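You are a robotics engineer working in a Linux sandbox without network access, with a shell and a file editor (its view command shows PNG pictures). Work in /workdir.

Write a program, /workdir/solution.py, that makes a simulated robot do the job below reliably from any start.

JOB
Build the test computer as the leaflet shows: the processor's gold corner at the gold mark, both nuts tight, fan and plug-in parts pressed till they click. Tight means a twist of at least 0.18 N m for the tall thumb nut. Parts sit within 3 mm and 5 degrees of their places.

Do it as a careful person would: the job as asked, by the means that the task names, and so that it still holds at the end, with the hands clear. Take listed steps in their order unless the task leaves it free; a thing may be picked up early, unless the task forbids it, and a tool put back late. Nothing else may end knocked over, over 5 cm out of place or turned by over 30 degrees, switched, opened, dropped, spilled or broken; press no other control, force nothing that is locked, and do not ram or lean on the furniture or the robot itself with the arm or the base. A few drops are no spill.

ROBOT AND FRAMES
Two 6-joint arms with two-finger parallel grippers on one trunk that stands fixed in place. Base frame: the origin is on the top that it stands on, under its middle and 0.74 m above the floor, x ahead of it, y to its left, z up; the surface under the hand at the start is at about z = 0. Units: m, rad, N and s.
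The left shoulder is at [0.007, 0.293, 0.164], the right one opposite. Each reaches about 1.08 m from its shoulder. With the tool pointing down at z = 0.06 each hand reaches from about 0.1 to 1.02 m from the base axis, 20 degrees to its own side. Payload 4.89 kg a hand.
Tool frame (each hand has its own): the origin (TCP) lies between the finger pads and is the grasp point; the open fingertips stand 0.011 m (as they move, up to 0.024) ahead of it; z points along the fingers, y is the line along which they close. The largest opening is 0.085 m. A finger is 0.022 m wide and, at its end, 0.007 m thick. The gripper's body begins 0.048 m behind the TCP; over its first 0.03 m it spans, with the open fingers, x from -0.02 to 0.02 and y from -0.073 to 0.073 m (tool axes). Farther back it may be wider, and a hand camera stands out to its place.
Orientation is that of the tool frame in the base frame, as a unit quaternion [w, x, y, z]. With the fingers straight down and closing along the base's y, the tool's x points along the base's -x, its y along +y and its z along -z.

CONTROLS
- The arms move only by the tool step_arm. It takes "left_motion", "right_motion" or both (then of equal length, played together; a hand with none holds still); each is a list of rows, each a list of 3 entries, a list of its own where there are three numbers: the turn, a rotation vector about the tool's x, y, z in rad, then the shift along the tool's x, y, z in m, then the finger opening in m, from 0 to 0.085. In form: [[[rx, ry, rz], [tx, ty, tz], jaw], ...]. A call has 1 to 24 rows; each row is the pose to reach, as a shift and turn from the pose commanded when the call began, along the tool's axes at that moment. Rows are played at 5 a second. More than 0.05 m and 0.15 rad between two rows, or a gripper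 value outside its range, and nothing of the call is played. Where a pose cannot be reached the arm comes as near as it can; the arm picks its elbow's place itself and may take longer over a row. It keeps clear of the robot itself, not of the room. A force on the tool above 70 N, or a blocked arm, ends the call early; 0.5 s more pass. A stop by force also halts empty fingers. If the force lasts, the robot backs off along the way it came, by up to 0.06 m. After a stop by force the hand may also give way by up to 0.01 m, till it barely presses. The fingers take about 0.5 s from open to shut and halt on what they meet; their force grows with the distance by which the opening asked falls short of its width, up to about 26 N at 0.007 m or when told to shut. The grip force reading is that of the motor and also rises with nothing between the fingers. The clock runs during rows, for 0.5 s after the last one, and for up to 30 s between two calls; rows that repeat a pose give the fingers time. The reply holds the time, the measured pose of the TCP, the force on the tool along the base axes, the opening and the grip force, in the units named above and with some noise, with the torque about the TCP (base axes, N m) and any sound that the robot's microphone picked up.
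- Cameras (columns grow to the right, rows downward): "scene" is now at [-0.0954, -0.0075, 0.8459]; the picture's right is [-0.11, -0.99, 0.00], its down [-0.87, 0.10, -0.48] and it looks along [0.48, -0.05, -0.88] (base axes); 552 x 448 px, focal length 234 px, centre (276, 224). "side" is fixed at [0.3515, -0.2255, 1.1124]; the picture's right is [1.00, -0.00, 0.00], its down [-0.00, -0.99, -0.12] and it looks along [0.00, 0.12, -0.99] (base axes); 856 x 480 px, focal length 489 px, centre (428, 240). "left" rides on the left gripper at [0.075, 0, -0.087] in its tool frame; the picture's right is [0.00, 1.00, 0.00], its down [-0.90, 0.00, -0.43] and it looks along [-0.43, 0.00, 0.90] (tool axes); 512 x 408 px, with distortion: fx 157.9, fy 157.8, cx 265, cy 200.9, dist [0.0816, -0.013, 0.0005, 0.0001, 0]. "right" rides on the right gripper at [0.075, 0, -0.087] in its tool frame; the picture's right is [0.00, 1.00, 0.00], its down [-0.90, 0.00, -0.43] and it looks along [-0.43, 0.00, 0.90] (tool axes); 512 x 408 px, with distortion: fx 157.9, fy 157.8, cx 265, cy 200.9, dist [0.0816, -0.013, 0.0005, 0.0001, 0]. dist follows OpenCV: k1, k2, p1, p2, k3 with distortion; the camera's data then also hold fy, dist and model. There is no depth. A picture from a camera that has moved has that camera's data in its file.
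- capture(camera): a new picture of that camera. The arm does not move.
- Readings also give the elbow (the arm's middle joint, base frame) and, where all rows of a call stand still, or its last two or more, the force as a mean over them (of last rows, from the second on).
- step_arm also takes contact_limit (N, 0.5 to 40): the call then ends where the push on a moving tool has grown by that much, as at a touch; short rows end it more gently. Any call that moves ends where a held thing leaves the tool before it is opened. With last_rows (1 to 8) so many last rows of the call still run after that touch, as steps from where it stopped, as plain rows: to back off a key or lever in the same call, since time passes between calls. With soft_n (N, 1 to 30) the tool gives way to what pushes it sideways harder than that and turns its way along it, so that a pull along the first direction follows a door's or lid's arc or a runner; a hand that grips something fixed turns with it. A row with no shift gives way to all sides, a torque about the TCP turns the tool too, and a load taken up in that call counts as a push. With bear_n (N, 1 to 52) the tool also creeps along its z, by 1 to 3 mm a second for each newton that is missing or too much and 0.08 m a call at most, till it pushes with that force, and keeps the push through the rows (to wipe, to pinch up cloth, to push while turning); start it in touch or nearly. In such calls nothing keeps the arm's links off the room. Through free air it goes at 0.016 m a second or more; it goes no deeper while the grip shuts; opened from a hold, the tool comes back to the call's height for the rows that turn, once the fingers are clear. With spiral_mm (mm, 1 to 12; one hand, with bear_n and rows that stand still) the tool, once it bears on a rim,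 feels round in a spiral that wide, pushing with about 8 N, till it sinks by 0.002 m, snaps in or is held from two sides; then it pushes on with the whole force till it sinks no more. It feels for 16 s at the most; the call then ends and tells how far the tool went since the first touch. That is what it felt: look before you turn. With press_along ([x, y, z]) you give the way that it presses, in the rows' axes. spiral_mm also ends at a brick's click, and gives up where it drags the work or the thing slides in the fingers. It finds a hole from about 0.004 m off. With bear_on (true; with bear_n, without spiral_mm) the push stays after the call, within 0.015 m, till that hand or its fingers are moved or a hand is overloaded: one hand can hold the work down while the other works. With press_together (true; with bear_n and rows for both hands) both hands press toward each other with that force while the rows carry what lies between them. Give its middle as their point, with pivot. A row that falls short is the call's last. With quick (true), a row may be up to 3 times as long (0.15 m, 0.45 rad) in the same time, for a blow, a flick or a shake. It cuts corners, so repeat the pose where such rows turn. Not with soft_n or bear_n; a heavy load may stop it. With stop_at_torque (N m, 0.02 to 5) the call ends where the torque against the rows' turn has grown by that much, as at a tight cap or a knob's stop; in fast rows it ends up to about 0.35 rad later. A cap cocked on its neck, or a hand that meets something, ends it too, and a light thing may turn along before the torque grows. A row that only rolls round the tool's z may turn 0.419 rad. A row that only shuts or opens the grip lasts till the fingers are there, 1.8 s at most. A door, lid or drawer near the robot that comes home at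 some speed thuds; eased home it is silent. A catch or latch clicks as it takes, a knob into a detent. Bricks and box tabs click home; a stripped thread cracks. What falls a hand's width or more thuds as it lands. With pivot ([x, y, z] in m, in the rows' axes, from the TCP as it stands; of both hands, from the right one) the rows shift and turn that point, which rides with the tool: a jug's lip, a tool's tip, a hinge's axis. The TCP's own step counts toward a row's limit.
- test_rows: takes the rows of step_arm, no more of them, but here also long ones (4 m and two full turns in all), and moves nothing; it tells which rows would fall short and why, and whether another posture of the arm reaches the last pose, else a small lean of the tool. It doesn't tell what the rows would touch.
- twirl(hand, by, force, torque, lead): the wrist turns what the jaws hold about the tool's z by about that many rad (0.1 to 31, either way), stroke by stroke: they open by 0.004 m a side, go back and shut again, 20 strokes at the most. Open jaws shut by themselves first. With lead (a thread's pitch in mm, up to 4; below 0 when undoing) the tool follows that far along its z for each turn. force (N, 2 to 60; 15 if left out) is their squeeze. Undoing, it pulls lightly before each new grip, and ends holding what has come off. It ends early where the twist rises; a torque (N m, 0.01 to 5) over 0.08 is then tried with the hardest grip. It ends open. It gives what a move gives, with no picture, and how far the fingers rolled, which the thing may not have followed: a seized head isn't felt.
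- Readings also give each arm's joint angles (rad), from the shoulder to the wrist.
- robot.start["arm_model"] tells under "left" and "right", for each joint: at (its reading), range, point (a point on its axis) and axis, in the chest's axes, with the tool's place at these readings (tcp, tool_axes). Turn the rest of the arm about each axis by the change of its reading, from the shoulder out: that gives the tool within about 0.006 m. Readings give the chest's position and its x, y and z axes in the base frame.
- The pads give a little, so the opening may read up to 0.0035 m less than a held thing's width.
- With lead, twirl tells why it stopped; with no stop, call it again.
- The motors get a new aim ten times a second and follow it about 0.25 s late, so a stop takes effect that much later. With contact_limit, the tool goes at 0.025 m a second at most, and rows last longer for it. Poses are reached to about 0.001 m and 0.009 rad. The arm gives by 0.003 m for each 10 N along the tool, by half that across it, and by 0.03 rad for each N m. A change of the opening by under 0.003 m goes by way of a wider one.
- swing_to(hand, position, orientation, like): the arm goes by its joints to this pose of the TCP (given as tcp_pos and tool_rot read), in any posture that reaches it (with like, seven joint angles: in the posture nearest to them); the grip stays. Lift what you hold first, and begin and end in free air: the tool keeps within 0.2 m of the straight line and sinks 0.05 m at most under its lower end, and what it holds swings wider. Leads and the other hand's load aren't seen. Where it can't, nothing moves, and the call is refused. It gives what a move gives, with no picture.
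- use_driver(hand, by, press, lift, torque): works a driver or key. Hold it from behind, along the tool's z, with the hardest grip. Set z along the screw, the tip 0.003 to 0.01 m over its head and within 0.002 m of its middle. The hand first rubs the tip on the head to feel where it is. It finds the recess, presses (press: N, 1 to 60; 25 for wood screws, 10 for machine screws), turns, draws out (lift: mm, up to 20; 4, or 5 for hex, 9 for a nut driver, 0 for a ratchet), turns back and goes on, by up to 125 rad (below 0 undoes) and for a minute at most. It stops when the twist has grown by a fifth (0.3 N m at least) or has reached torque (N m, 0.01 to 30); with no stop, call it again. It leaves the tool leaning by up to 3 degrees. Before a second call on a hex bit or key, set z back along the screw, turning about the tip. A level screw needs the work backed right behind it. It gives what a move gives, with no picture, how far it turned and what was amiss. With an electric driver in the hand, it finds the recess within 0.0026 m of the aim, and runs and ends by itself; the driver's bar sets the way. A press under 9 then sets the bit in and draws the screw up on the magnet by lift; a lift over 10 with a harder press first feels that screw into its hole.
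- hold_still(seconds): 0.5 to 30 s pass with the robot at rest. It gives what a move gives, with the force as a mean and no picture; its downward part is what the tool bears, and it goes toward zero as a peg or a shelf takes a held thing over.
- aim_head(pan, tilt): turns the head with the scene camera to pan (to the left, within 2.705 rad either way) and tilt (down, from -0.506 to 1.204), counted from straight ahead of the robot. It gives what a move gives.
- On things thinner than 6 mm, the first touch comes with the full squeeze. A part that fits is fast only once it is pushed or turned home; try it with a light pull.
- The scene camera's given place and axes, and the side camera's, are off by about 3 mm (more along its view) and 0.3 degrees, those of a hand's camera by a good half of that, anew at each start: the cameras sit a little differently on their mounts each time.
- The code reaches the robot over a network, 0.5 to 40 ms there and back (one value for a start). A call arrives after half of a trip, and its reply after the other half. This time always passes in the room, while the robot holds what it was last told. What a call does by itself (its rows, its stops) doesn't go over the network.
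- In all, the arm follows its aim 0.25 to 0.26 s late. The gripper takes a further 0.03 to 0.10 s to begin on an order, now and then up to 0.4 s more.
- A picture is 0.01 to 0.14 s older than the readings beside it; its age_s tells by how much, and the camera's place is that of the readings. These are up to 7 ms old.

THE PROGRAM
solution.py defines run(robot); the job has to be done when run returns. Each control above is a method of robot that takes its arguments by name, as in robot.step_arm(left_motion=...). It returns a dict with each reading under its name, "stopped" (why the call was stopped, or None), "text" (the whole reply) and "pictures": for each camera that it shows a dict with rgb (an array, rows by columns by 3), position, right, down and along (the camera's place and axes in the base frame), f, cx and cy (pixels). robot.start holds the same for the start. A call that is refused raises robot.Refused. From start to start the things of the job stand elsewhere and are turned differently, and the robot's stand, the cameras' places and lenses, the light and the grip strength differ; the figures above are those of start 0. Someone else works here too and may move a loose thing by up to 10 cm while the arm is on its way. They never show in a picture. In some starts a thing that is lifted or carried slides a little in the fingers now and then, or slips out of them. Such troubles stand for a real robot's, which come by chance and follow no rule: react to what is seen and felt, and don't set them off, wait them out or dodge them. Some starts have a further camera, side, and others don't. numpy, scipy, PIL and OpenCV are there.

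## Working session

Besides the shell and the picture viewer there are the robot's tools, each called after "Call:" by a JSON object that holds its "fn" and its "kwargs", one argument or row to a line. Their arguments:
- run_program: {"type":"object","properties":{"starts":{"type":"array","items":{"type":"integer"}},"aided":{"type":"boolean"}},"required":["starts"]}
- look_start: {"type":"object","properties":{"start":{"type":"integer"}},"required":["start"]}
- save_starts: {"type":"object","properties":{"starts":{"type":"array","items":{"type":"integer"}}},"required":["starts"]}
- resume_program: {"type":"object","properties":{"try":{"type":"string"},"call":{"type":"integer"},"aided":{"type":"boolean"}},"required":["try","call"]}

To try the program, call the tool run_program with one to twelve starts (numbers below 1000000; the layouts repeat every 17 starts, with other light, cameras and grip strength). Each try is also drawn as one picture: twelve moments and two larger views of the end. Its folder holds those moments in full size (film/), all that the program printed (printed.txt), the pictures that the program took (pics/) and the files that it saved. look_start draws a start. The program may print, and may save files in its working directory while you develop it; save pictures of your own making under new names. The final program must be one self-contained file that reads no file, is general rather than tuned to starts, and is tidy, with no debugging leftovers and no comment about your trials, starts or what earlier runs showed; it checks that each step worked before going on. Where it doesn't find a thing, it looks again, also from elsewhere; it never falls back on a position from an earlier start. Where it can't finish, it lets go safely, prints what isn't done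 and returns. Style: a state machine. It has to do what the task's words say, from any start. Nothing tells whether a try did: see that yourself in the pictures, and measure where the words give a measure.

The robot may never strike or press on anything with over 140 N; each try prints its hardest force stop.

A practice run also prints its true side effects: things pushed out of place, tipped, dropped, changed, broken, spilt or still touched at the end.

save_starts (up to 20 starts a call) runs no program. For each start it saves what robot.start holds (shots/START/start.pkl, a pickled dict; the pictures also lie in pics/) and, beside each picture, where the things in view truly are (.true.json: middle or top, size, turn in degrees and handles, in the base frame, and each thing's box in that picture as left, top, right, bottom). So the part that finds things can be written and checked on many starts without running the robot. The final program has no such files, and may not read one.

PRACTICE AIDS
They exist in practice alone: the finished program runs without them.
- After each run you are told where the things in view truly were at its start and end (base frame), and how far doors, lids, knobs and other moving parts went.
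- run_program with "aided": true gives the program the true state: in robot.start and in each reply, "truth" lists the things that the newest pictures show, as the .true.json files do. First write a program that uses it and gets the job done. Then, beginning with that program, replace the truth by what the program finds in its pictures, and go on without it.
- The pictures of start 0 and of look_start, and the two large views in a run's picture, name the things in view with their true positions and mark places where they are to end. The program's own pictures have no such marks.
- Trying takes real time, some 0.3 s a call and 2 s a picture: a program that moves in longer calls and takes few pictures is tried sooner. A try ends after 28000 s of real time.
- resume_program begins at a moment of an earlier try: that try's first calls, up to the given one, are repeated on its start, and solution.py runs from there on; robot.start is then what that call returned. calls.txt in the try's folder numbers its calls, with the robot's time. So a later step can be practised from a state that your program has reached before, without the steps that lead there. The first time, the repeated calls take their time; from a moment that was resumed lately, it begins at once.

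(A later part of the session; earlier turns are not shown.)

```bash
cd /workdir && cat src/i_cell.py src/e_parts.py
```

```text
# ----------------------------------------------------------------------------
# Moving and looking
# ----------------------------------------------------------------------------

FLAT = np.array([1, 1, 0.01, 0.01, 0.01, 0.3])
CREDIBLE = 0.7


class Cell:
    """The robot at its bench: it goes about safely and keeps its knowledge of the bench up to date."""

    def __init__(self, robot):
        self.rig, self.bench = Rig(robot), Bench()
        self.hands = self.rig.hands
        self.first_views = []

    def follow(self, hand, rows):
        """Tells whether the hand has come to the end of the rows. Where they lead too near the robot itself, it turns back."""
        origin, stopped = hand.aim, hand.play(rows)
        if stopped == OUT_OF_REACH:
            back = ([origin] + rows[:np.argmin([sum(apart(row, hand.tool)) for row in rows])])[::-1]
            hand.play(straight(hand.aim, back[0]) + back[1:])
            return False
        if stopped or max(apart(hand.tool, rows[-1])) > 12 or hand.aim is not rows[-1] and hand.move(rows[-1]):
            raise Trouble(f"the {hand.side} hand was stopped on its way")
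        return True

    def try_to_go(self, hand, goal, opening=None, tries=1, inventions=1):
        for rows in itertools.islice(routes(hand, goal, self.bench.things(), opening, inventions), tries):
            hand.jaw = hand.jaw if opening is None else opening
            if self.follow(hand, rows):
                return True
        return False

    def go(self, hand, goal, opening=None):
        if not self.try_to_go(hand, goal, opening, 8, 2):
            raise Trouble(f"no free way for the {hand.side} hand")

    def park(self, hand):
        if max(apart(hand.aim, hand.home)) > 5:
            self.go(hand, hand.home)

    def look_from(self, hand, poses):
        self.park(hand.other)
        return [hand.look() for pose in poses if self.try_to_go(hand, pose, WIDE, 2)]

    def free(self, hand, pose):
        joints = hand.arm.solve(pose)
        return joints is not None and clearance(hand, joints, hand.gripper(WIDE), self.bench.things() + hand.other.home_body) > 15

    def nearer_hands(self, point):
        return sorted(self.hands, key=lambda hand: -hand.sign * point[1])

    # The bench as a whole

    def find_mainboard(self):
        """Find the mainboard and the leaflet from high up. Returns the views."""
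        poses = [shift(x, y, 0) @ turn(Z, yaw) for x in range(150, 500, 8) for y in range(-240, 241, 8) for yaw in range(-24, 25, 6)]
        for x, y, z in ((300, 190, 300), (380, 190, 340), (300, 300, 380)):
            for hand in sorted(self.hands, key=lambda hand: -abs(hand.aim[1, 3])):
                above = raised(hand.aim, max(0, z - hand.aim[2, 3]))
                self.follow(hand, straight(hand.aim, above) + straight(above, shift(x, y * hand.sign, z) @ DOWN))
            views = [hand.look() for hand in self.hands]
            for view in views:
                view.hand.white = view.grey()
            merit, board = best_of(MAINBOARD, poses, views)
            if merit > 0.5:
                self.bench.kit = self.bench.board = fit(MAINBOARD, board, views, 5 * FLAT, (5, 3, 2, 1.5))[0]
                self.find_leaflet(views)
                return views
        raise Trouble("the mainboard is not to be seen")

    def find_leaflet(self, views):
        poses = [self.bench.kit @ shift(x, y, 0) @ turn(Z, yaw) @ LEAN
                 for x in range(170, 350, 6) for y in range(-180, 181, 6) for yaw in range(-12, 13, 3)]
        _, pose = best_of(LEAFLET, poses, views)
        self.bench.leaflet = fit(LEAFLET, pose, views, 5 * FLAT, (5, 3, 2), pivot=pose @ inverse(LEAN))[0] @ inverse(LEAN)

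    def overview_poses(self, hand, ahead=(110, -50)):
        """A zigzag over the hand's half of the bench, from the middle outward."""
        poses = []
        for k, y in enumerate(range(50, 500, 100)):
            options = (overhead(carry(self.bench.kit, (ahead[(k + (hand.sign < 0)) % 2] + extra, y * hand.sign, 170)), yaw * hand.sign)
                       for yaw in (-90, 0) for extra in (0, 40, 80, -40, 120))
            poses += itertools.islice((pose for pose in options if self.free(hand, pose)), 1)
        return poses

    def board_poses(self, hand):
        """Views of the mainboard from three sides."""
        return [overhead(carry(self.bench.board, (x, y * hand.sign, 105)), yaw * hand.sign, 15)
                for x, y, yaw in ((0, -45, 80), (-20, 0, 0), (0, 45, -90))]

    def calibrate(self, close_views, other_views):
        """Find at once where the mainboard lies and how the cameras sit on the hands. Returns how well that agrees."""
        own = [fit(MAINBOARD, self.bench.board, [view], (3, 3, 3, 0.3, 0.3, 0.7), (6, 4, 2, 1.5))[0] for view in close_views]
        board = nudged(self.bench.board, np.mean([difference(pose, self.bench.board) for pose in own], 0) * (1, 1, 0, 0, 0, 1))

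        def mount_at(numbers, hand):
            return hand.mount @ twist(numbers[6:12] if hand.sign > 0 else numbers[12:])

        def local_pose(numbers, view, _):
            return inverse(view.tool @ mount_at(numbers, view.hand)) @ board @ twist(numbers[:6])

        sightings = [(view, MAINBOARD) for view in close_views + other_views]
        slack = np.r_[0.8 * FLAT, [2, 2, 2.5, 0.2, 0.2, 0.2] * 2]
        numbers, agreement = max((adjust(sightings, local_pose, slack, (6, 4, 3, 2, 1.5)) for _ in range(2)), key=lambda pair: pair[1])
        self.bench.kit = self.bench.board = board @ twist(numbers[:6])
        for hand in self.hands:
            hand.mount = mount_at(numbers, hand)
        return agreement

    def guesses(self, part, views, places, last=None, wariness=0.05, moved=False, demand=0.0):
        """Where the part may lie, the likeliest first.

        last: its last known pose; wariness: what is taken off where it does not rest as it did then, or as is usual;
        moved: what the first views showed already is not it; demand: decoys that were less credible are passed over.
        """
        design, mast = part.design, Floor(MAST)
        usual = 0 if last is None else np.argmin(design.leanings(last))

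        def cost(poses, blur):
            middles = middles_of(design.shape, poses)
            costs = wariness * (np.argmin(design.leanings(poses), 1) != usual) + (mast.under(*middles.T[:2]) > 0)
            if last is not None:
                costs += np.clip(norm((middles - carry(last, design.middle))[:, :2]) / 600 - 0.17, 0, 0.15)
            if moved and part.origin is not None:
                away = norm(middles - part.origin) > 35
                costs[away] += 0.9 * np.maximum(likeness(design.shape, poses[away], self.first_views, blur, 20), 0)
            return costs

        feet = total(rod(hand.arm.points[0] * (1, 1, 0), hand.arm.points[0], 85) for hand in self.hands)
        others = total(other.boxes for other in self.bench.parts if other is not part and other.pose is not None)
        found, taken = [], [middle for middle, credibility in part.decoys if credibility < demand]
        for merit, pose in search(design, views, self.bench.things(part) + feet, places, usual, cost):
            middle = carry(pose, design.middle)
            if merit > 0.3 and others.distances(middle[None]).min(initial=9) > 3 and all(norm(middle - one) > 12 for one in taken):
                found.append(pose)
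                taken.append(middle)
        return found

    def take_stock(self, views):
        """Find all parts: in their holders, or lying about."""
        bench, self.first_views = self.bench, views
        for part in bench.parts:
            part.pose = None if part.holder is None else bench.kit @ part.holder
        for part in sorted(bench.parts, key=lambda part: -part.design.size.prod()):
            if part.pose is None:
                covered = MAINBOARD.boxes[:1].at(bench.board) + total(one.boxes for one in bench.parts
                                                                       if one.pose is not None and one.holder is None)
                places = bench.places()
                places = places[Floor(covered).under(places[:, 0], places[:, 1]) == 0]
                part.pose = next(iter(self.guesses(part, views, places, wariness=0.25)), None)
            part.origin = None if part.pose is None else part.middle
            part.haunt = part.origin if part.holder is None else None

    def look_over_bench(self, ahead):
        return [view for hand in self.hands for view in self.look_from(hand, self.overview_poses(hand, ahead))]

    def look_round(self, point):
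        """Views of what lies within a hand's breadth of a point."""
        hand = self.nearer_hands(point)[0]
        poses = []
        for x, y in ((-55, -55), (55, -55), (55, 55), (-55, 55)):
            options = (overhead((point[0] + share * x, point[1] + share * y, height), yaw * hand.sign)
                       for share in (1, 0.3) for height in (130, 180) for yaw in (0, -90, 90, 180))
            poses += itertools.islice((pose for pose in options if self.free(hand, pose)), 1)
        return self.look_from(hand, poses)

    # One part

    def close_views(self, part, earlier=()):
        for hand in self.nearer_hands(part.middle):
            views = self.look_from(hand, viewpoints(hand, self.bench, part, earlier) or [])
            if views:
                return views
        return []

    def measure(self, part, pose, views):
        """The likeness and the exact pose of a part that lies about at the given pose."""
        design, shape = part.design, part.design.shape
        screens = self.bench.things(part).near(carry(pose, shape.middle), 120)
        spin = 0.01 if design is NUT else 4
        pose, agreement = fit(shape, pose, views, (2, 2, 2, 4, 4, spin), (3, 2, 1.5, 1.2), screens, pose @ shift(*shape.middle))
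        level = levelled(design, pose)
        if apart(level, pose)[1] < 13:
            level, level_agreement = fit(shape, level, views, (2, 2, 2, 0.01, 0.01, 2), (2, 1.5, 1.2), screens)
            if level_agreement > agreement - (0.3 if self.bench.stowed(part, level) else 0.04):
                pose = level
        return likeness(shape, pose[None], views, screens=screens)[0], pose

    def measure_near(self, part, pose, views, others=()):
        """Like measure, for a part that may be some millimetres from the pose, or at one of the other poses."""
        shape, floor = part.design.shape, Floor(self.bench.ground())
        climbed = climb(shape, [pose[None]], views, (2, 2, 3, 5, 5, 4))[0][1]
        found = [self.measure(part, rival, views) for rival in (pose, climbed, *others)]
        merits = [merit - 0.1 * np.clip(floor.sunk(shape, pose[None])[0] - 2.5, 0, 6) for merit, pose in found]
        best = np.argmax(merits) if max(merits) > merits[0] + 0.08 else 0
        return merits[best], found[best][1]

    def measure_seated(self, part, views):
        """The credibility and the pose of a part that should be in its seat. Once it has clicked it can only lean."""
        design, seat = part.design, self.bench.seat_near(part, part.pose)
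        if part.fast and design.fastening == CLICKED:
            screens, foot = self.bench.things(part).near(seat[:3, 3], 150), frame(None, seat[:3, 3])
            leans = [turn(axis, angle) for axis, free in zip((Y, X), design.leans) if free for angle in (-6, 6)]
            slack = (0.5, 0.5, 0.6, *np.where(design.leans[1::-1], 3, 0.7), 0.5)
            found = [fit(design.shape, foot @ lean @ inverse(foot) @ seat, views, slack, (3, 2, 1.5, 1.2), screens, foot)
                     for lean in [SAME] + leans]
            pose = max(found, key=lambda pair: pair[1] + 0.04 * (pair is found[0]))[0]
            merit = likeness(design.shape, pose[None], views, screens=screens)[0]
        else:
            merit, pose = self.measure_near(part, seat, views)
        return self.credibility(part, merit, pose, views), pose

    def credibility(self, part, merit, pose, views):
        """How surely the views show the part at a pose that has the given likeness; CREDIBLE will do."""
        design = part.design
        if self.bench.stowed(part, pose):
            return merit
        if apart(pose, self.bench.seat_near(part, pose))[0] < 7:  # there it stands out less, but little else looks like it
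            return merit + (0.42 if design not in (PROCESSOR, RED_MEMORY, BLUE_MEMORY) else 0.28 if part.fast else 0.08)
        screens = self.bench.things(part).near(carry(pose, design.middle), 120)
        blank = design is DISK and max(legibility(design.shape, pose @ guise, views, screens) for guise in (SAME, *design.guises)) < 0
        unmoved = part.haunt is not None and norm(carry(pose, design.middle) - part.haunt) < 10
        return (min(merit, 0.05 + 1.7 * sharpness(design.shape, pose, views, screens))
                - toppling(design, pose) - 0.4 * blank + 0.18 * unmoved)

    def recognise(self, part, views):
        """Measure a part in close views of the place where it is thought to be. Returns how credible that is."""
        design, others = part.design, []
        if part.fast:
            credibility, pose = self.measure_seated(part, views)
            if credibility > CREDIBLE:
                part.pose = pose
                return credibility
        if not self.bench.stowed(part, part.pose):
            others = self.guesses(part, views, grid_of(part.middle, 20, 20), part.pose, 0.03)
            others = [pose for pose in others if norm(carry(pose, design.middle) - part.middle) < 45][:2] + self.bench.slots_near(part)
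        merit, pose = self.measure_near(part, part.pose, views, others)
        for flip in design.flips if others else []:
            if design.leanings(pose @ flip).min() < 50:
                flipped = self.measure(part, pose @ flip, views)
                merit, pose = flipped if flipped[0] > merit + 0.04 else (merit, pose)
        guises, screens = [pose] + [pose @ guise for guise in design.guises], self.bench.things(part)
        if design is PROCESSOR:
            scores = [goldness(guise, views) for guise in guises]
        elif design is BUZZER and abs(pose[2, 2]) < 0.6:
            scores = [pin_marks(guise, views, screens) - 0.1 * (guise is not pose) for guise in guises]
        else:
            scores = [legibility(design.shape, guise, views, screens) - 0.1 * (guise is not pose) for guise in guises]
        best = guises[np.argmax(scores)]
        merit, part.pose = (merit, pose) if best is pose else self.measure(part, best, views)
        return self.credibility(part, merit, part.pose, views)

    def measure_neighbours(self, part, views):
        for other in self.bench.parts:
            if other is not part and other.pose is not None and other.holder is None and not other.fitted:
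                if norm(other.middle - part.middle) < 70 + max(other.design.size) / 2:
                    merit, pose = self.measure(other, climb(other.design.shape, [other.pose[None]], views, (3, 3, 3, 6, 6, 6))[0][1], views)
                    if merit > 0.7:
                        other.pose = pose

    def measure_load(self, hand, views, wary=False):
        """Find how the part sits in the fingers; the first view is the hand's own. Tells whether it is there.

        wary: the part has missed its socket, so it may well sit askew.
        """
        design, tool = hand.part.design, views[0].tool
        pivot = tool @ shift(0, 0, tip_depth(hand.opening) - 4)
        known = tool @ hand.carried
        screens = self.bench.things().near(pivot[:3, 3], 200)

        def refined(start, rocking, handicap=0.0):
            found = fit(design.shape, start, views, (1.5, 0.4, 1.5, rocking, 3, 1), (4, 2, 1.5, 1.2), screens, pivot)
            return found[1] - handicap, found[0]

        def slid(rocking):
            return climb(design.shape, [known[None]], views, (4, 0.2, 4, rocking, 8, 0.5),
                         pivot=carry(inverse(known), pivot[:3, 3]), axes=tool[:3, :3])[0][1]

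        rocking = 0.25 if hand.grip.bite > 10 else 0.8
        rivals = [refined(known, rocking), refined(slid(0.5), rocking)]
        if design.leans.any():  # the pads may not have set it straight
            rivals += [refined(known, 5, 0.05), refined(slid(5), 5, 0.05)]
        if wary and design.leans.sum() == 1:
            hinge, axis = frame(known[:3, :3], pivot[:3, 3]), np.cross(design.leans, Z)
            rivals += [refined(hinge @ turn(axis, roll) @ inverse(hinge) @ known, rocking, 0.035) for roll in (-7, -3.5, 3.5, 7)]
        agreement, pose = max(rivals, key=lambda pair: pair[0])
        spin = untwist(inverse(known) @ pose)[5] * design.rolls
        hand.carried = inverse(tool) @ pose @ turn(Z, -spin)
        return agreement > 0.3

    def measure_pins(self, hand):
        """Turn the buzzer before the other hand's camera, to see where its pins stand. Tells whether they are seen."""
        spins = np.array([turn(Z, angle) for angle in range(0, 180, 2)])
        poses = [hand.aim @ turn(Z, angle) for angle in range(0, 180, 30)]
        if not (self.watch(hand.other, poses, (0, 12), (100, 120, 145)) and self.measure_load(hand, [hand.look(), hand.other.look()])):
            return False
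        scores = np.zeros(len(spins))
        for pose in poses:
            hand.move(pose, wait=1)
            view = hand.other.look()
            seen = fit(BUZZER.shape, hand.load, [view], (2, 2, 2, 2, 2, 0.01), (4, 2, 1.5), pivot=hand.load @ shift(*BUZZER.middle))[0]
            scores += likeness(PINS, seen @ spins, [view])
        hand.carried = hand.carried @ spins[np.argmax(ndimage.gaussian_filter1d(scores, 3, mode="wrap"))]
        return True

    def measure_board(self, views):
        """The mainboard has a little play on the kitting board."""
        screens = total(part.boxes for part in self.bench.parts if part.pose is not None)
        screens += total(hand.part.design.shape.boxes.at(hand.load) for hand in self.hands if hand.part)
        board, agreement = fit(MAINBOARD, self.bench.board, views, FLAT, (2.5, 1.5, 1.2), screens)
        if agreement > 0.5:
            self.bench.move_board(board)

    def watch(self, hand, moves, dips=(25, 35, 45), distances=(135, 165, 200)):
        """Bring a hand to where it sees what the other one holds. Tells whether there is such a place."""
        if hand.jaw > 0:
            hand.set_jaw(0)
        poses = itertools.islice(watchpoints(hand, self.bench, moves, dips, distances), 12)
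        return any(self.try_to_go(hand, pose, inventions=0) for pose in poses)


# ----------------------------------------------------------------------------
# The parts, and the ways to hold them
# ----------------------------------------------------------------------------

def flat_holds(xs, ys, zs, across="xy"):
    """Places to pinch a box; the jaws close along each hold's y."""
    whole = block(xs, ys, zs)
    ways = {"x": turn(Z, 90), "y": SAME, "z": turn(X, 90)}
    return total(Boxes(whole.poses @ ways[axis], abs(whole.halves @ ways[axis][:3, :3])) for axis in across)


def round_holds(radius, zs):
    return total(block((-1, 1), (-radius, radius), zs).at(turn(Z, angle)) for angle in range(0, 180, 15))


class Grip:
    """The tool's pose in the part's frame; the width, middle and depth of what it pinches; a cost for weak or lopsided holds."""

    def __init__(self, pose, width, core, bite=0.0, cost=0.0, taken=False):
        self.pose, self.width, self.core, self.bite, self.cost = pose, width, core, bite, cost
        self.taken = taken  # a hand has this grip already, so less room will do


def grips_on(pose, half, middle):
    section = np.array([(x, 0, z) for x in spread(-half[0], half[0], 1) for z in spread(-half[2], half[2], 1)])
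    width = round(2 * half[1], 1)
    for square, slant in itertools.product((0, 90, 180, 270), (0, -20, 20, 45)):
        facing = pose @ turn(Y, square + slant)
        points = carry(turn(Y, -square - slant), section)
        side = points[:, 0].max()
        offsets = list(np.linspace(10 - side, side - 10, 1 + 2 * min(3, int((side - 10) / 5)))) if side > 15 else [0]
        for offset in offsets + ([-side - 5, side + 5] if 4 < side < 15 else []):
            strip = points[abs(points[:, 0] - offset) < 11]
            entry = strip[:, 2].min() - 0.5
            for depth in (2.5, 4, 6, 8.5, 12, 17, 24):
                touched = strip[strip[:, 2] < entry + depth]
                breadth, _, bite = np.ptp(touched, axis=0) + 1
                if depth < bite + 4.5:
                    lever = carry(inverse(facing), middle) - touched.mean(0)
                    cost = (0.12 * abs(slant) + 0.12 * abs(lever[0]) + 0.04 * abs(lever[2]) + 20 / depth + 4 / bite
                            + 15 / np.hypot(breadth, bite) + 0.15 * (depth - bite))
                    tool = facing @ shift(offset, 0, entry + depth - tip_depth(width))
                    yield from (Grip(tool @ turn(Z, flip), width, pose[:3, 3], bite, cost) for flip in (0, 180))


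def corner_grips(width, depth, cost):
    """Slanted grips on a square plate with only the corners of the fingers, which reach down to the given depth."""
    tool = shift(0, 0, depth) @ DOWN @ turn(Y, 45) @ shift(11, 0, -tip_depth(width))
    return [Grip(turn(Z, yaw) @ tool, width, np.array([0, 0, depth + 2.3]), cost=cost) for yaw in (0, 90, 180, 270)]


LAID, CLICKED, SCREWED = range(3)


class Design:
    """A kind of part.

    holds: where it may be pinched; turns: under how many turns about its upright it is the same;
    rests: how it may lie, the likeliest first; fastening: what keeps it in its seat;
    lead: how far above its seat it may first touch; entered: below which height it is past the rim;
    leeway: how far its top may be beside its place; rolls: whether it is round about its upright;
    leans: whether it can lean along x and y in its socket; guises: turns about its middle that hardly change its looks;
    special: further grips.
    """

    def __init__(self, shape, holds, turns, rests, fastening, lead, entered, leeway=3.5, rolls=False, leans=(0, 0), guises=(), special=()):
        self.shape, self.holds, self.rests, self.fastening = shape, holds, rests, fastening
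        self.lead, self.entered, self.leeway, self.rolls, self.special = lead, entered, leeway, rolls, list(special)
        self.turns = [turn(Z, 360 * k / turns) for k in range(turns)]
        self.middle, self.size = shape.middle, shape.size
        self.guises = [shift(*self.middle) @ guise @ shift(*-self.middle) for guise in guises]
        body = shape.boxes.poses[0]
        self.flips = [body @ turn(axis, 180) @ inverse(body) for axis in (X, Y)] if len(rests) > 1 and not rolls else []
        self.foot = np.array([(i, j, 0) for i, j in CORNERS]) * 0.35 * self.size
        self.top = (self.middle + self.size / 2) * Z
        self.crown = self.top + self.foot * (not rolls)
        self.leans = np.array([*leans, 0], bool)

    def grips(self):
        every = [grip for pose, half in zip(self.holds.poses, self.holds.halves) for grip in grips_on(pose, half, self.middle)]
        for grip in every:
            if self.fastening == CLICKED and grip.pose[2, 2] < -0.55:
                grip.cost += 0.2 * max(0, norm(carry(grip.pose, tip_depth(grip.width) * Z)[:2]) - 8)
        return sorted(every + self.special, key=lambda grip: grip.cost)

    def leanings(self, poses):
        """For each pose, by how many degrees it is from each of the ways to rest."""
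        return np.degrees(np.arccos(np.clip(poses[..., 2, :3] @ np.array(self.rests)[:, 2, :3].T, -1, 1)))

    def from_above(self, width, bite):
        """Upright grips on the middle of its top, turned four ways."""
        tool = shift(*self.top) @ DOWN @ shift(0, 0, bite - tip_depth(width))
        return [Grip(tool @ turn(Z, yaw), width, self.top - Z) for yaw in (0, 90, 180, 270)]


UPRIGHT, UPTURNED = SAME, turn(Y, 180)
ON_EDGE_OR_FLAT = [UPRIGHT, turn(X, 90), turn(X, -90)]
MEMORY_HOLDS = flat_holds(around(0, 126), around(0, 5.8), (7, 33.2), "y") + flat_holds(around(0, 126), around(0, 4), (-0.4, 33.2), "z")
CARD_HOLDS = flat_holds((-8, 4), (-18, 6), (32, 52), "x") + total(flat_holds(around(0, 1.6), ys, (8, 53), "z") for ys in ((25, 40), (-40, -25)))
PROCESSOR_HOLDS = flat_holds(around(0, 37.8), around(0, 37.8), (0, 1.6)) + flat_holds(around(0, 30.8), around(0, 30.8), (1.6, 4.8))
NUT_HEAD = 25.4
STEM_GRIPS = [grip for angle in range(0, 180, 30) for grip in grips_on(shift(0, 0, 11) @ turn(Z, angle), (1, 5.8, 11), 24 * Z)
              if grip.pose[2, 2] > 0.6]

PROCESSOR = Design(processor_shape(), PROCESSOR_HOLDS, 1, [UPRIGHT, UPTURNED], LAID, 9, 1.8,
                   guises=[turn(Z, 90), turn(Z, 180), turn(Z, 270)], special=corner_grips(37.8, -2, 1) + corner_grips(30.8, 2.1, 5))
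COPPER_BLOCK = Design(copper_shape(), flat_holds(around(0, 37.4), around(0, 37.4), (5.5, 8)), 4, [UPRIGHT], LAID, 4, 0.9)
COOLER = Design(cooler_shape(), flat_holds(around(0, 50), around(0, 50), (0, 30)), 2,
                [UPRIGHT, turn(Y, 90), turn(Y, -90), UPTURNED], LAID, 18, 1.8)
NUT = Design(nut_shape(), round_holds(NUT_HEAD / 2, (28, 38)), 12, [UPRIGHT, turn(X, 77), UPTURNED], SCREWED, 11, 7.5,
             rolls=True, special=STEM_GRIPS)
FAN = Design(fan_shape(), flat_holds(around(0, 50), around(0, 50), (0, 15)), 4, [UPRIGHT, UPTURNED], CLICKED, 7, 5.2)
RED_MEMORY, BLUE_MEMORY = (Design(memory_shape(colour), MEMORY_HOLDS, 1, ON_EDGE_OR_FLAT, CLICKED, 10, 11, 2.8,
                                  leans=(0, 1), guises=[turn(Z, 180)]) for colour in (RED, BLUE))
CARD = Design(card_shape(), CARD_HOLDS, 1, [turn(X, 9) @ turn(Y, -90), turn(Y, 90)], CLICKED, 9, 6.6, 3.8, leans=(1, 0))
BUZZER = Design(buzzer_shape(), round_holds(8.3, (8, 22.4)), 2, [turn(Y, 90), UPTURNED], CLICKED, 8, 4.5, rolls=True, leans=(1, 1),
                guises=[shift(0, 0, 7.6) @ turn(X, 180)])
BATTERY = Design(battery_shape(), flat_holds(around(0, 18), around(0, 85), (0, 21), "xz"), 2, [UPRIGHT, turn(Y, 90), turn(Y, -90)],
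                 LAID, 9, 1.8, guises=[turn(Y, 90), turn(Y, -90), turn(Y, 180)])
DISK = Design(disk_shape(), flat_holds(around(0, 70), around(0, 12), (0, 100), "yx"), 1, ON_EDGE_OR_FLAT, CLICKED, 26, 15, 5.5,
              guises=[turn(X, 180)])


class Part:
    """One part: its seat on the mainboard, its holder if it comes in one, and where it is now (None: not known)."""

    def __init__(self, name, design, seat, holder=None):
        self.name, self.design, self.seat = name, design, shift(*seat)
        self.holder = holder and shift(*holder)
        self.pose = None
        self.origin = None  # where its middle was at first
        self.haunt = None  # where its middle last was for certain
        self.fast = False  # it has clicked, or has been screwed tight
        self.fitted = False
        self.thumbings = 0
        self.decoys = []  # places where something only looked like it, and how much
        self.doubt = 0.0  # grows when it can't be had where it seems to be

    @property
    def boxes(self):
        return self.design.shape.boxes.at(self.pose)

    @property
    def middle(self):
        return carry(self.pose, self.design.middle)

    @property
    def top(self):
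        return self.boxes.bounds()[1][:, 2].max()


def parts_list():
    """The parts in the leaflet's order."""
    memory = zip((RED_MEMORY, BLUE_MEMORY) * 2, MEMORY_ROWS, (-230, -190, -270, -310))
    return [Part("processor", PROCESSOR, (35, 28, 26), (-65, 190, 18)),
            Part("copper block", COPPER_BLOCK, (35, 28, 31), (-65, 260, 18)),
            Part("cooler", COOLER, (35, 28, 39)),
            *(Part(f"nut {k + 1}", NUT, (x, y, 44)) for k, (x, y) in enumerate(STUDS)),
            Part("fan", FAN, (35, 28, 69)),
            *(Part(f"memory module {k + 1}", design, (2, row, 22), (-15, y, 9)) for k, (design, row, y) in enumerate(memory)),
            Part("network card", CARD, (-30, 45, 22)),
            Part("buzzer", BUZZER, (-61, -32.7, 21)),
            Part("battery", BATTERY, (-71, 35, 20)),
            Part("disk drive", DISK, (27.8, 116.9, 20), (120, 325, 8))]
```

```bash
cd /workdir && cat src/h_plan.py
```

```text
# ----------------------------------------------------------------------------
# What stands where, and the ways round it
# ----------------------------------------------------------------------------

MAINBOARD, KIT, LEAFLET, PINS = mainboard_shape(), kit_shape(), leaflet_shape(), pins_shape()
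LOOSE_LAYER = block((-200, 900), (-900, 900), (0, 50))


class Trouble(Exception):
    """A step has not worked."""


class Bench:
    """What is known about the things on the bench."""

    def __init__(self):
        self.kit = self.board = self.leaflet = None
        self.parts = parts_list()

    def fixed(self):
        boxes = MAST
        if self.kit is not None:
            boxes += (BENCH + KIT.boxes).at(self.kit) + MAINBOARD.boxes.at(self.board)
        if self.leaflet is not None:
            boxes += (LEAFLET.boxes.at(LEAN) + block((70, 195), around(0, 420), (0, 120))).at(self.leaflet)
        return boxes

    def ground(self):
        """What nothing can sink into."""
        return (BENCH[:1] + KIT.boxes[:1]).at(self.kit) + MAINBOARD.boxes[:1].at(self.board)

    def things(self, *without):
        """All that is known to stand about."""
        return self.fixed() + total(part.boxes for part in self.parts if part.pose is not None and part not in without)

    def move_board(self, board):
        for part in self.parts:
            if part.fitted:
                part.pose = board @ inverse(self.board) @ part.pose
        self.board = board

    def stowed(self, part, pose):
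        """Whether a part at this pose is in its holder."""
        return part.holder is not None and max(apart(pose, self.kit @ part.holder)) < 6

    def places(self):
        places = carry(self.kit, grid_of((0, 0), 290, 550))
        return places[places[:, 0] > 20]

    def slots_near(self, part):
        """Poses in its holder or its socket that a part may have fallen into."""
        slots = [self.kit @ part.holder] if part.holder is not None else []
        slots += [raised(self.seats(part)[0], 5)] * (part.design.fastening == CLICKED)
        return [slot for slot in slots if norm(carry(slot, part.design.middle) - part.middle) < 60]

    def seats(self, part):
        return [self.board @ part.seat @ spin for spin in part.design.turns]

    def seat_near(self, part, pose):
        return min(self.seats(part), key=lambda seat: apart(seat, pose)[1])

    def astray(self, part):
        """How far the top of a part is beside its place, and how far above or below it."""
        way = carry(part.pose, part.design.crown) - carry(self.seat_near(part, part.pose), part.design.crown)
        return norm(way[:, :2]).max(), max(way[:, 2].max(), -way[:, 2].min() - 1.2 * (part.design.fastening == CLICKED))

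    def sits_right(self, part):
        """Whether a part is at its place. One that can be pressed is first held to a finer measure than is needed."""
        beside, above = self.astray(part)
        spare = max(0, 1.2 - 0.6 * part.thumbings) if part.design.fastening == CLICKED else 0
        return beside < part.design.leeway - spare and above < 2.8 - spare


def clearance(hand, joints, gripper, obstacles):
    """How near the arm, with the gripper's boxes, comes to the obstacles or to its own foot."""
    links = hand.arm.links(joints)
    gripper = gripper.at(hand.arm.forward(joints))
    return min((links[2:] + gripper).gap(obstacles), (links[7:] + gripper).gap(links[:3]) - 10)


def explore(first, last, passable):
    """Stops on a way between two postures, found by chance steps from both ends; or None."""
    trees = [[first]], [[last]]
    for attempt in range(700):
        mine, theirs = trees[attempt % 2], trees[1 - attempt % 2]
        path = mine[int(len(mine) * np.sqrt(CHANCE.random()))]
        step = path[-1] + CHANCE.normal(size=6) * CHANCE.uniform(0.05, 0.4) * (1, 0.7, 1, 1.3, 1, 1)
        if passable(path[-1], step):
            mine.append(path + [step])
            nearest = min(theirs, key=lambda other: norm(other[-1] - step))
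            if passable(step, nearest[-1]):
                stops, short = (mine[-1] + nearest[::-1])[::-1 if attempt % 2 else 1], [first]
                while len(stops) > 1:
                    stops = stops[next((k for k in range(len(stops) - 1, 1, -1) if passable(stops[0], stops[k])), 1):]
                    short.append(stops[0])
                return short
    return None


def routes(hand, goal, things, opening=None, inventions=2):
    """Ways, as rows, for the hand to a pose without touching anything; first those that go up, across and down."""
    arm = hand.arm
    first, last = arm.solve(hand.aim, hand.joints), arm.solve(goal)
    if last is None:
        return
    first, origin = hand.joints if first is None else first, hand.aim
    gripper = hand.gripper() + (Boxes() if opening is None else hand.gripper(opening))
    near = things + hand.other.body()
    ends = [(obstacles, [clearance(hand, joints, gripper, obstacles) for joints in (first, last)]) for obstacles in (near, LOOSE_LAYER)]

    def free(joints):
        """The hand may be close to things only near the ends of its way."""
        away = norm(arm.forward(joints)[:3, 3] - [origin[:3, 3], goal[:3, 3]])
        return all(clearance(hand, joints, gripper, obstacles) > min(13, *(np.array(rooms) - 2 + slope * np.maximum(away - slack, 0)))
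                   for (obstacles, rooms), slack, slope in zip(ends, (45, 15), (0.15, 0.4)))

    def passable(start, end):
        return arm.allows(end) and all(map(free, arm.swing(start, end, 18)[::-1]))

    for height in (0, 110, 150, 200, 260, 330):
        top, over = (raised(pose, max(0, height - pose[2, 3])) for pose in (origin, goal))
        rise, sink = arm.line(first, top), arm.line(last, over)
        if rise and sink and passable(rise[-1], sink[-1]) and all(map(free, rise + sink)):
            across = arm.swing(rise[-1], sink[-1])
            path = rise[1:] + rise[1:][-1:] + across + sink[:0:-1] + [last] * (len(sink) > 1)
            yield [arm.forward(joints) for joints in path[:-1]] + [goal]
    for _ in range(inventions):
        stops = explore(first, last, passable)
        if stops is None:
            return
        yield [arm.forward(joints) for start, end in zip(stops, stops[1:]) for joints in arm.swing(start, end, 30) + [end]][:-1] + [goal]


def overhead(point, yaw, forward=0.0, sideways=0.0):
    """The tool pointing down, with its camera above the given point, or that far behind or beside it."""
    return shift(*point) @ turn(Z, yaw) @ shift(75 - forward, sideways, 0) @ DOWN


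def viewpoints(hand, bench, part, earlier):
    """Two nearby poses from which the hand's camera sees a part well, from its two long sides and not as in the earlier views."""
    point, top, shape = part.middle, part.top, part.design.shape
    things, gripper = bench.things() + hand.other.home_body, hand.gripper(WIDE)
    points = carry(part.pose, shape.edges[::len(shape.edges) // 40, :3])
    screens = (bench.things(part) + hand.other.home_body).near(point, 200).grown(-1)
    points = np.r_[points[points[:, 2] > point[2]], [point + (top - point[2]) * Z]]

    @functools.lru_cache(maxsize=None)
    def hidden(*eye):
        return screens.crossed(points, eye).any(1).mean() + sum(max(0, 0.5 - norm(view.eye - eye) / 150) for view in earlier)

    best, best_cost = None, np.inf
    for yaw, lift, forward, offset in itertools.product(range(0, 360, 30), (45, 70, 100), (25, -15, 65), (0, -45, 45)):
        cost = 0.5 * lift + 0.3 * abs(offset) + 0.15 * abs(forward - 25) + 10 * (forward > 25)
        poses = [overhead((*point[:2], top + lift), yaw, forward, offset + side) for side in (-60, 60)]
        cost += 0.06 * apart(poses[0], hand.aim)[1] + 0.25 * abs(poses[0][:3, 1] @ part.pose[:3, :3]) @ part.design.size
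        if cost < best_cost:
            cost += 90 * sum(hidden(*(pose @ hand.mount)[:3, 3]) for pose in poses)
        if cost > best_cost:
            continue
        if all(gripper.at(pose).gap(things) > 14 for pose in poses):
            joints = [hand.arm.solve(pose) for pose in poses]
            if all(one is not None and clearance(hand, one, gripper, things) > 14 for one in joints):
                if abs(joints[0][5] - joints[1][5]) < 1.5:
                    best, best_cost = poses, cost
    return best and sorted(best, key=lambda pose: apart(pose, hand.aim)[0])


def watchpoints(hand, bench, moves, dips, distances):
    """Poses from which a hand with shut fingers sees the other one's load from the side; the best first.

    moves: where the other hand is going to be meanwhile.
    """
    holder, things = hand.other, bench.things()
    point, size = holder.load[:3, 3], holder.part.design.size
    near = things + total(holder.gripper().at(pose) + holder.arm.links(holder.joints).at(shift(*(pose - holder.tool)[:3, 3]))
                          for pose in [holder.tool] + moves)
    screens = things + (knuckles(holder.opening) + PALM + CAMERA_BODY).at(holder.tool)
    own = unit(point - (holder.tool @ holder.mount)[:3, 3])
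    options = []
    for bearing, dip, distance in itertools.product(range(0, 360, 15), dips, distances):
        camera = shift(*point) @ turn(Z, bearing) @ turn(Y, 90 + dip) @ shift(0, 0, -distance)
        sight = camera[:3, 2]
        if not screens.crossed(np.array([point]), camera[:3, 3]).any():
            broadside = abs(sight @ holder.load[:3, :3]) @ unit(1 / size)
            cost = distance / 30 + dip / 40 + 4 * abs(sight @ own) - 2 * broadside + 1.5 * hand.sign * sight[1]
            for roll, askance in itertools.product(range(0, 360, 45), (15, 32)):
                pose = camera @ turn(Z, roll) @ turn(X, -askance) @ inverse(MOUNT)
                options.append((cost + askance / 40 + 0.008 * apart(pose, hand.aim)[1], pose))
    for _, pose in sorted(options, key=lambda option: option[0]):
        gripper = hand_boxes(0).at(pose)
        on_own_side = hand.sign * (carry(pose, -200 * Z) - carry(holder.tool, -200 * Z))[1] > 60
        if on_own_side and gripper.gap(LOOSE_LAYER) > 6 and gripper.gap(near) > 14:
            joints = hand.arm.solve(pose)
            if joints is not None and clearance(hand, joints, hand_boxes(0), near) > 14:
                yield pose


class Reach:
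    """A grip that a hand can take, or leave, on a part at a pose."""

    def __init__(self, hand, grip, pose, opening, cost):
        self.hand, self.grip, self.opening, self.cost = hand, grip, opening, cost
        self.pose, self.tool = pose, pose @ grip.pose


def swept(opening, width):
    """The room that the gripper needs to come in, shut and go."""
    return hand_boxes(opening) + hand_boxes(opening).at(shift(0, 0, -22)) + hand_boxes(width)[:6]


def fits_part(design, grip, opening):
    body = design.shape.boxes.at(inverse(grip.pose))
    rest = body[design.shape.boxes.distances(np.array([grip.core]))[0] > 0]
    return swept(opening, round(grip.width + 1.5, 1)).gap(rest) > 0.2 and hand_boxes(grip.width)[6:].gap(body) > 1.5


def opening_for(design, grip, pose, things):
    """The cost and the size of the best opening that there is room for round a grip; or None."""
    tool = pose @ grip.pose
    near, options = things.near(tool[:3, 3], 220), []
    for spare in (16, 10, 6, 3.5):
        opening = min(WIDE, grip.width + spare)
        room = swept(opening, grip.width).at(tool).gap(near, far=5.0)
        if room > -1.8 if grip.taken else room > 0.3 and fits_part(design, grip, opening):
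            options.append((4 / (max(room, 0) + 0.7) + 12 / (opening - grip.width) - 10 * min(room, 0), opening))
    return min(options, default=None)


def reach_for(hand, design, grip, pose, things, known):
    """The Reach for a grip; None if it can't be had."""
    tool = pose @ grip.pose
    slant = np.degrees(np.arccos(np.clip(-tool[2, 2], -1, 1)))
    steepest = 26 if design is BUZZER and pose[2, 2] > 0.9 else 56  # its pins are brought round by turning the wrist
    if slant > steepest + 8 * grip.taken:
        return None
    key = (id(grip), id(pose))
    if key not in known:
        known[key] = opening_for(design, grip, pose, things)
    if known[key] is None:
        return None
    cost, opening = known[key]
    joints = hand.arm.solve(tool)
    if joints is None or hand.arm.solve(raised(tool, 50), joints) is None or hand.arm.solve(tool @ shift(0, 0, -45)) is None:
        return None
    links = hand.arm.links(joints)
    front = links[7:] + hand_boxes(opening).at(tool)
    if min(links[2:].gap(things), front.gap(links[:3]) - 10, (links + front).gap(hand.other.home_body) - 15) < 10 - 5 * grip.taken:
        return None
    cost += 0.05 * slant + 0.004 * abs(tool[1, 3] - 250 * hand.sign) + 0.1 * abs(joints[5])
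    return Reach(hand, grip, pose, opening, cost)


def reaches(hands, design, grips, poses, things, wanted):
    """The cheapest ways to hold a part at one of the poses."""
    found, known = [], {}
    for grip in grips:
        if len(found) >= wanted and grip.cost > sorted(way.grip.cost + way.cost for way in found)[wanted - 1] - 1.5:
            break
        ways = (reach_for(hand, design, grip, pose, things, known) for hand in hands for pose in poses)
        found += [way for way in ways if way]
    return sorted(found, key=lambda way: way.grip.cost + way.cost)


def plan_direct(hands, bench, part, pose, grips):
    """The best pair of a Reach at the part and a Reach at its seat with one and the same grip, or None."""
    things, seats, known = bench.things(part), bench.seats(part), {}
    best, best_cost = None, np.inf
    for grip in grips:
        if grip.cost + 3 > best_cost:
            break
        if (seats[0] @ grip.pose)[2, 2] > -0.55:
            continue
        for hand in hands:
            pick = reach_for(hand, part.design, grip, pose, things, known)
            for seat in seats if pick and grip.cost + pick.cost + 1.5 < best_cost else []:
                put = reach_for(hand, part.design, grip, seat, things, known)
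                if put and grip.cost + pick.cost + put.cost < best_cost:
                    best, best_cost = (pick, put), grip.cost + pick.cost + put.cost
    return best, best_cost


def clear_spots(hand, bench):
    """Poses in which a hand can leave its load to rest with nothing else near; the handiest first."""
    design, things = hand.part.design, bench.things()
    floor, places = Floor(things), carry(bench.kit, grid_of((20, 200 * hand.sign), 240, 330))[::7]
    for (margin, drop), (rest, yaw) in itertools.product(((35, 0), (12, 0), (35, 25)), resting_ways(hand)):
        offsets = spread(-1, 1, 0.15) * (max(design.size) / 2 + margin)
        heights = np.array([floor.under(places[:, 0] + x, places[:, 1] + y) for x in offsets for y in offsets])
        level = (np.ptp(heights, axis=0) < 1) & (heights[0] < 10)
        nearest = sorted(places[level] + heights[0, level, None] * Z, key=lambda place: norm(place - (420, 200 * hand.sign, 0)))
        pose = turn(Z, yaw) @ rest
        low = design.shape.boxes.at(pose).bounds()[0][:, 2].min()
        low = max(low - drop, hand.gripper().at(pose @ inverse(hand.carried)).bounds()[0][:, 2].min())  # the fingers may land first
        for place in nearest[:240:12]:
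            spot = shift(*place - carry(pose, design.middle) * (1, 1, 0) - low * Z) @ pose
            tool = spot @ inverse(hand.carried)
            joints = hand.arm.solve(tool)
            if joints is not None and hand.gripper().at(tool).gap(things) > -2:
                if clearance(hand, joints, hand.gripper().at(shift(0, 0, -20)), things + hand.other.home_body) > 8:
                    yield spot
                    break


def drags(bench, part):
    """Level steps by which a part can be drawn, those that leave it most room first."""
    boxes, things = part.boxes.at(shift(0, 0, 3)), bench.things(part)
    things = things[things.bounds()[1][:, 2] > boxes.bounds()[0][:, 2].min()]
    steps = [carry(turn(Z, bearing), (length, 0, 0)) for bearing in range(0, 360, 30) for length in (15, 30, 50)]
    rooms = [[boxes.at(shift(*share * step)).gap(things) for share in (0, 0.3, 0.6, 1)] for step in steps]
    merits = [room[-1] + 3 * min(0, min(room[1:]) - min(room[0], 0)) + CHANCE.uniform(0, 4) for room in rooms]
    return [steps[k] for k in np.argsort(merits)[::-1]]


def resting_ways(hand):
    """The ways that the load may rest, with the tool at least partly above it, each turned several ways.

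    If there is none, the load is tilted and will settle when it is let go.
    """
    def pointing(rest):
        return (rest @ inverse(hand.carried))[:3, 2]

    design = hand.part.design
    spins = [turn(Z, angle) for angle in range(0, 360, 15)] if design.rolls else design.turns
    rests = [min((rest @ spin for spin in spins), key=lambda rest: pointing(rest)[2]) for rest in design.rests]
    best = min(rests, key=lambda rest: pointing(rest)[2])
    tilted = turn(unit(np.cross(Z, pointing(best))), np.degrees(np.arccos(np.clip(-pointing(best)[2], -1, 1))) - 45) @ best
    return itertools.product([rest for rest in rests if pointing(rest)[2] < -0.5] or [tilted], (0, 90, 180, 270, 45, 135, 225, 315))


def hands_clear(design, giver, taker, opening):
    """How much room the two grippers leave each other when both are on a part."""
    held = swept(min(WIDE, giver.width + 8), giver.width).at(giver.pose)
    return held.gap(swept(opening, taker.width).at(taker.pose), far=6.0)


def meeting(bench, giver, give, taker, take):
    """A pose in free air at which both hands can hold the part."""
    things = bench.things() + LOOSE_LAYER
    one, two = give.pose[:3, 2], take.pose[:3, 2]
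    across = unit(one - two)
    down = unit(one + two) if norm(one + two) > 0.3 else give.pose[:3, 0]
    local = axes_from(-down, -giver.sign * across)
    centre = (give.pose[:3, 3] + take.pose[:3, 3]) / 2
    usual = itertools.product((330, 400), (170, 240), (0, -25, 25, 180), (0, -25, 25), [0])
    face_to_face = itertools.product((400,), (310,), (0, 90, 180, 270), (-40, 40), (0, -15, 15))
    best, best_cost = None, np.inf
    for x, z, pitch, yaw, roll in usual if one @ two > -0.8 else face_to_face:
        pose = shift(x, 0, z) @ turn(Z, yaw) @ turn(X, roll) @ turn(Y, pitch) @ inverse(frame(local, centre))
        joints = [hand.arm.solve(pose @ grip.pose) for hand, grip in ((giver, give), (taker, take))]
        if joints[0] is None or joints[1] is None:
            continue
        cost = sum(abs(own[4] - np.pi / 2) + 0.3 * abs(own[3] - 2.1) for own in joints) + 0.002 * z
        if cost < best_cost:
            back = [hand.arm.solve(pose @ grip.pose @ shift(0, 0, -70), own) for hand, grip, own in zip((giver, taker), (give, take), joints)]
            cases = [(hand, own, hand.other.arm.links(joints[1 - k])) for k, hand in enumerate((giver, taker)) for own in (joints[k], back[k])]
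            if all(own is not None and clearance(hand, own, hand_boxes(WIDE), things + other) > 15 for hand, own, other in cases):
                best, best_cost = pose, cost
    return best


def plan_handover(picks, bench, part):
    """A Reach at the part, a Reach at its seat for the other hand, and a pose to pass it on; or None."""
    design, things = part.design, bench.things(part)
    upright = [grip for grip in design.grips if grip.pose[2, 2] < -0.99]
    hands = {pick.hand.other for pick in picks}
    puts = reaches(hands, design, upright, bench.seats(part), things, 150)
    pairs = sorted(((pick.grip.cost + pick.cost + put.grip.cost + put.cost, pick, put) for pick in picks for put in puts
                    if put.hand is not pick.hand and pick.grip.pose[:3, 2] @ put.grip.pose[:3, 2] < 0.4), key=lambda pair: pair[0])
    usable, rooms = [], {}
    for cost, pick, put in pairs:
        if usable and cost > min(usable, key=lambda pair: pair[0])[0] + 1:
            break
        key = (id(pick.grip), id(put.grip))
        if key not in rooms:
            rooms[key] = hands_clear(design, pick.grip, put.grip, min(WIDE, put.grip.width + 10))
        if rooms[key] > 1.5:
            usable.append((cost + 8 / rooms[key], pick, put))
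    for cost, pick, put in sorted(usable, key=lambda pair: pair[0])[:12]:
        pose = meeting(bench, pick.hand, pick.grip, put.hand, put.grip)
        if pose is not None:
            return (pick, put, pose), cost
    return None, np.inf
```

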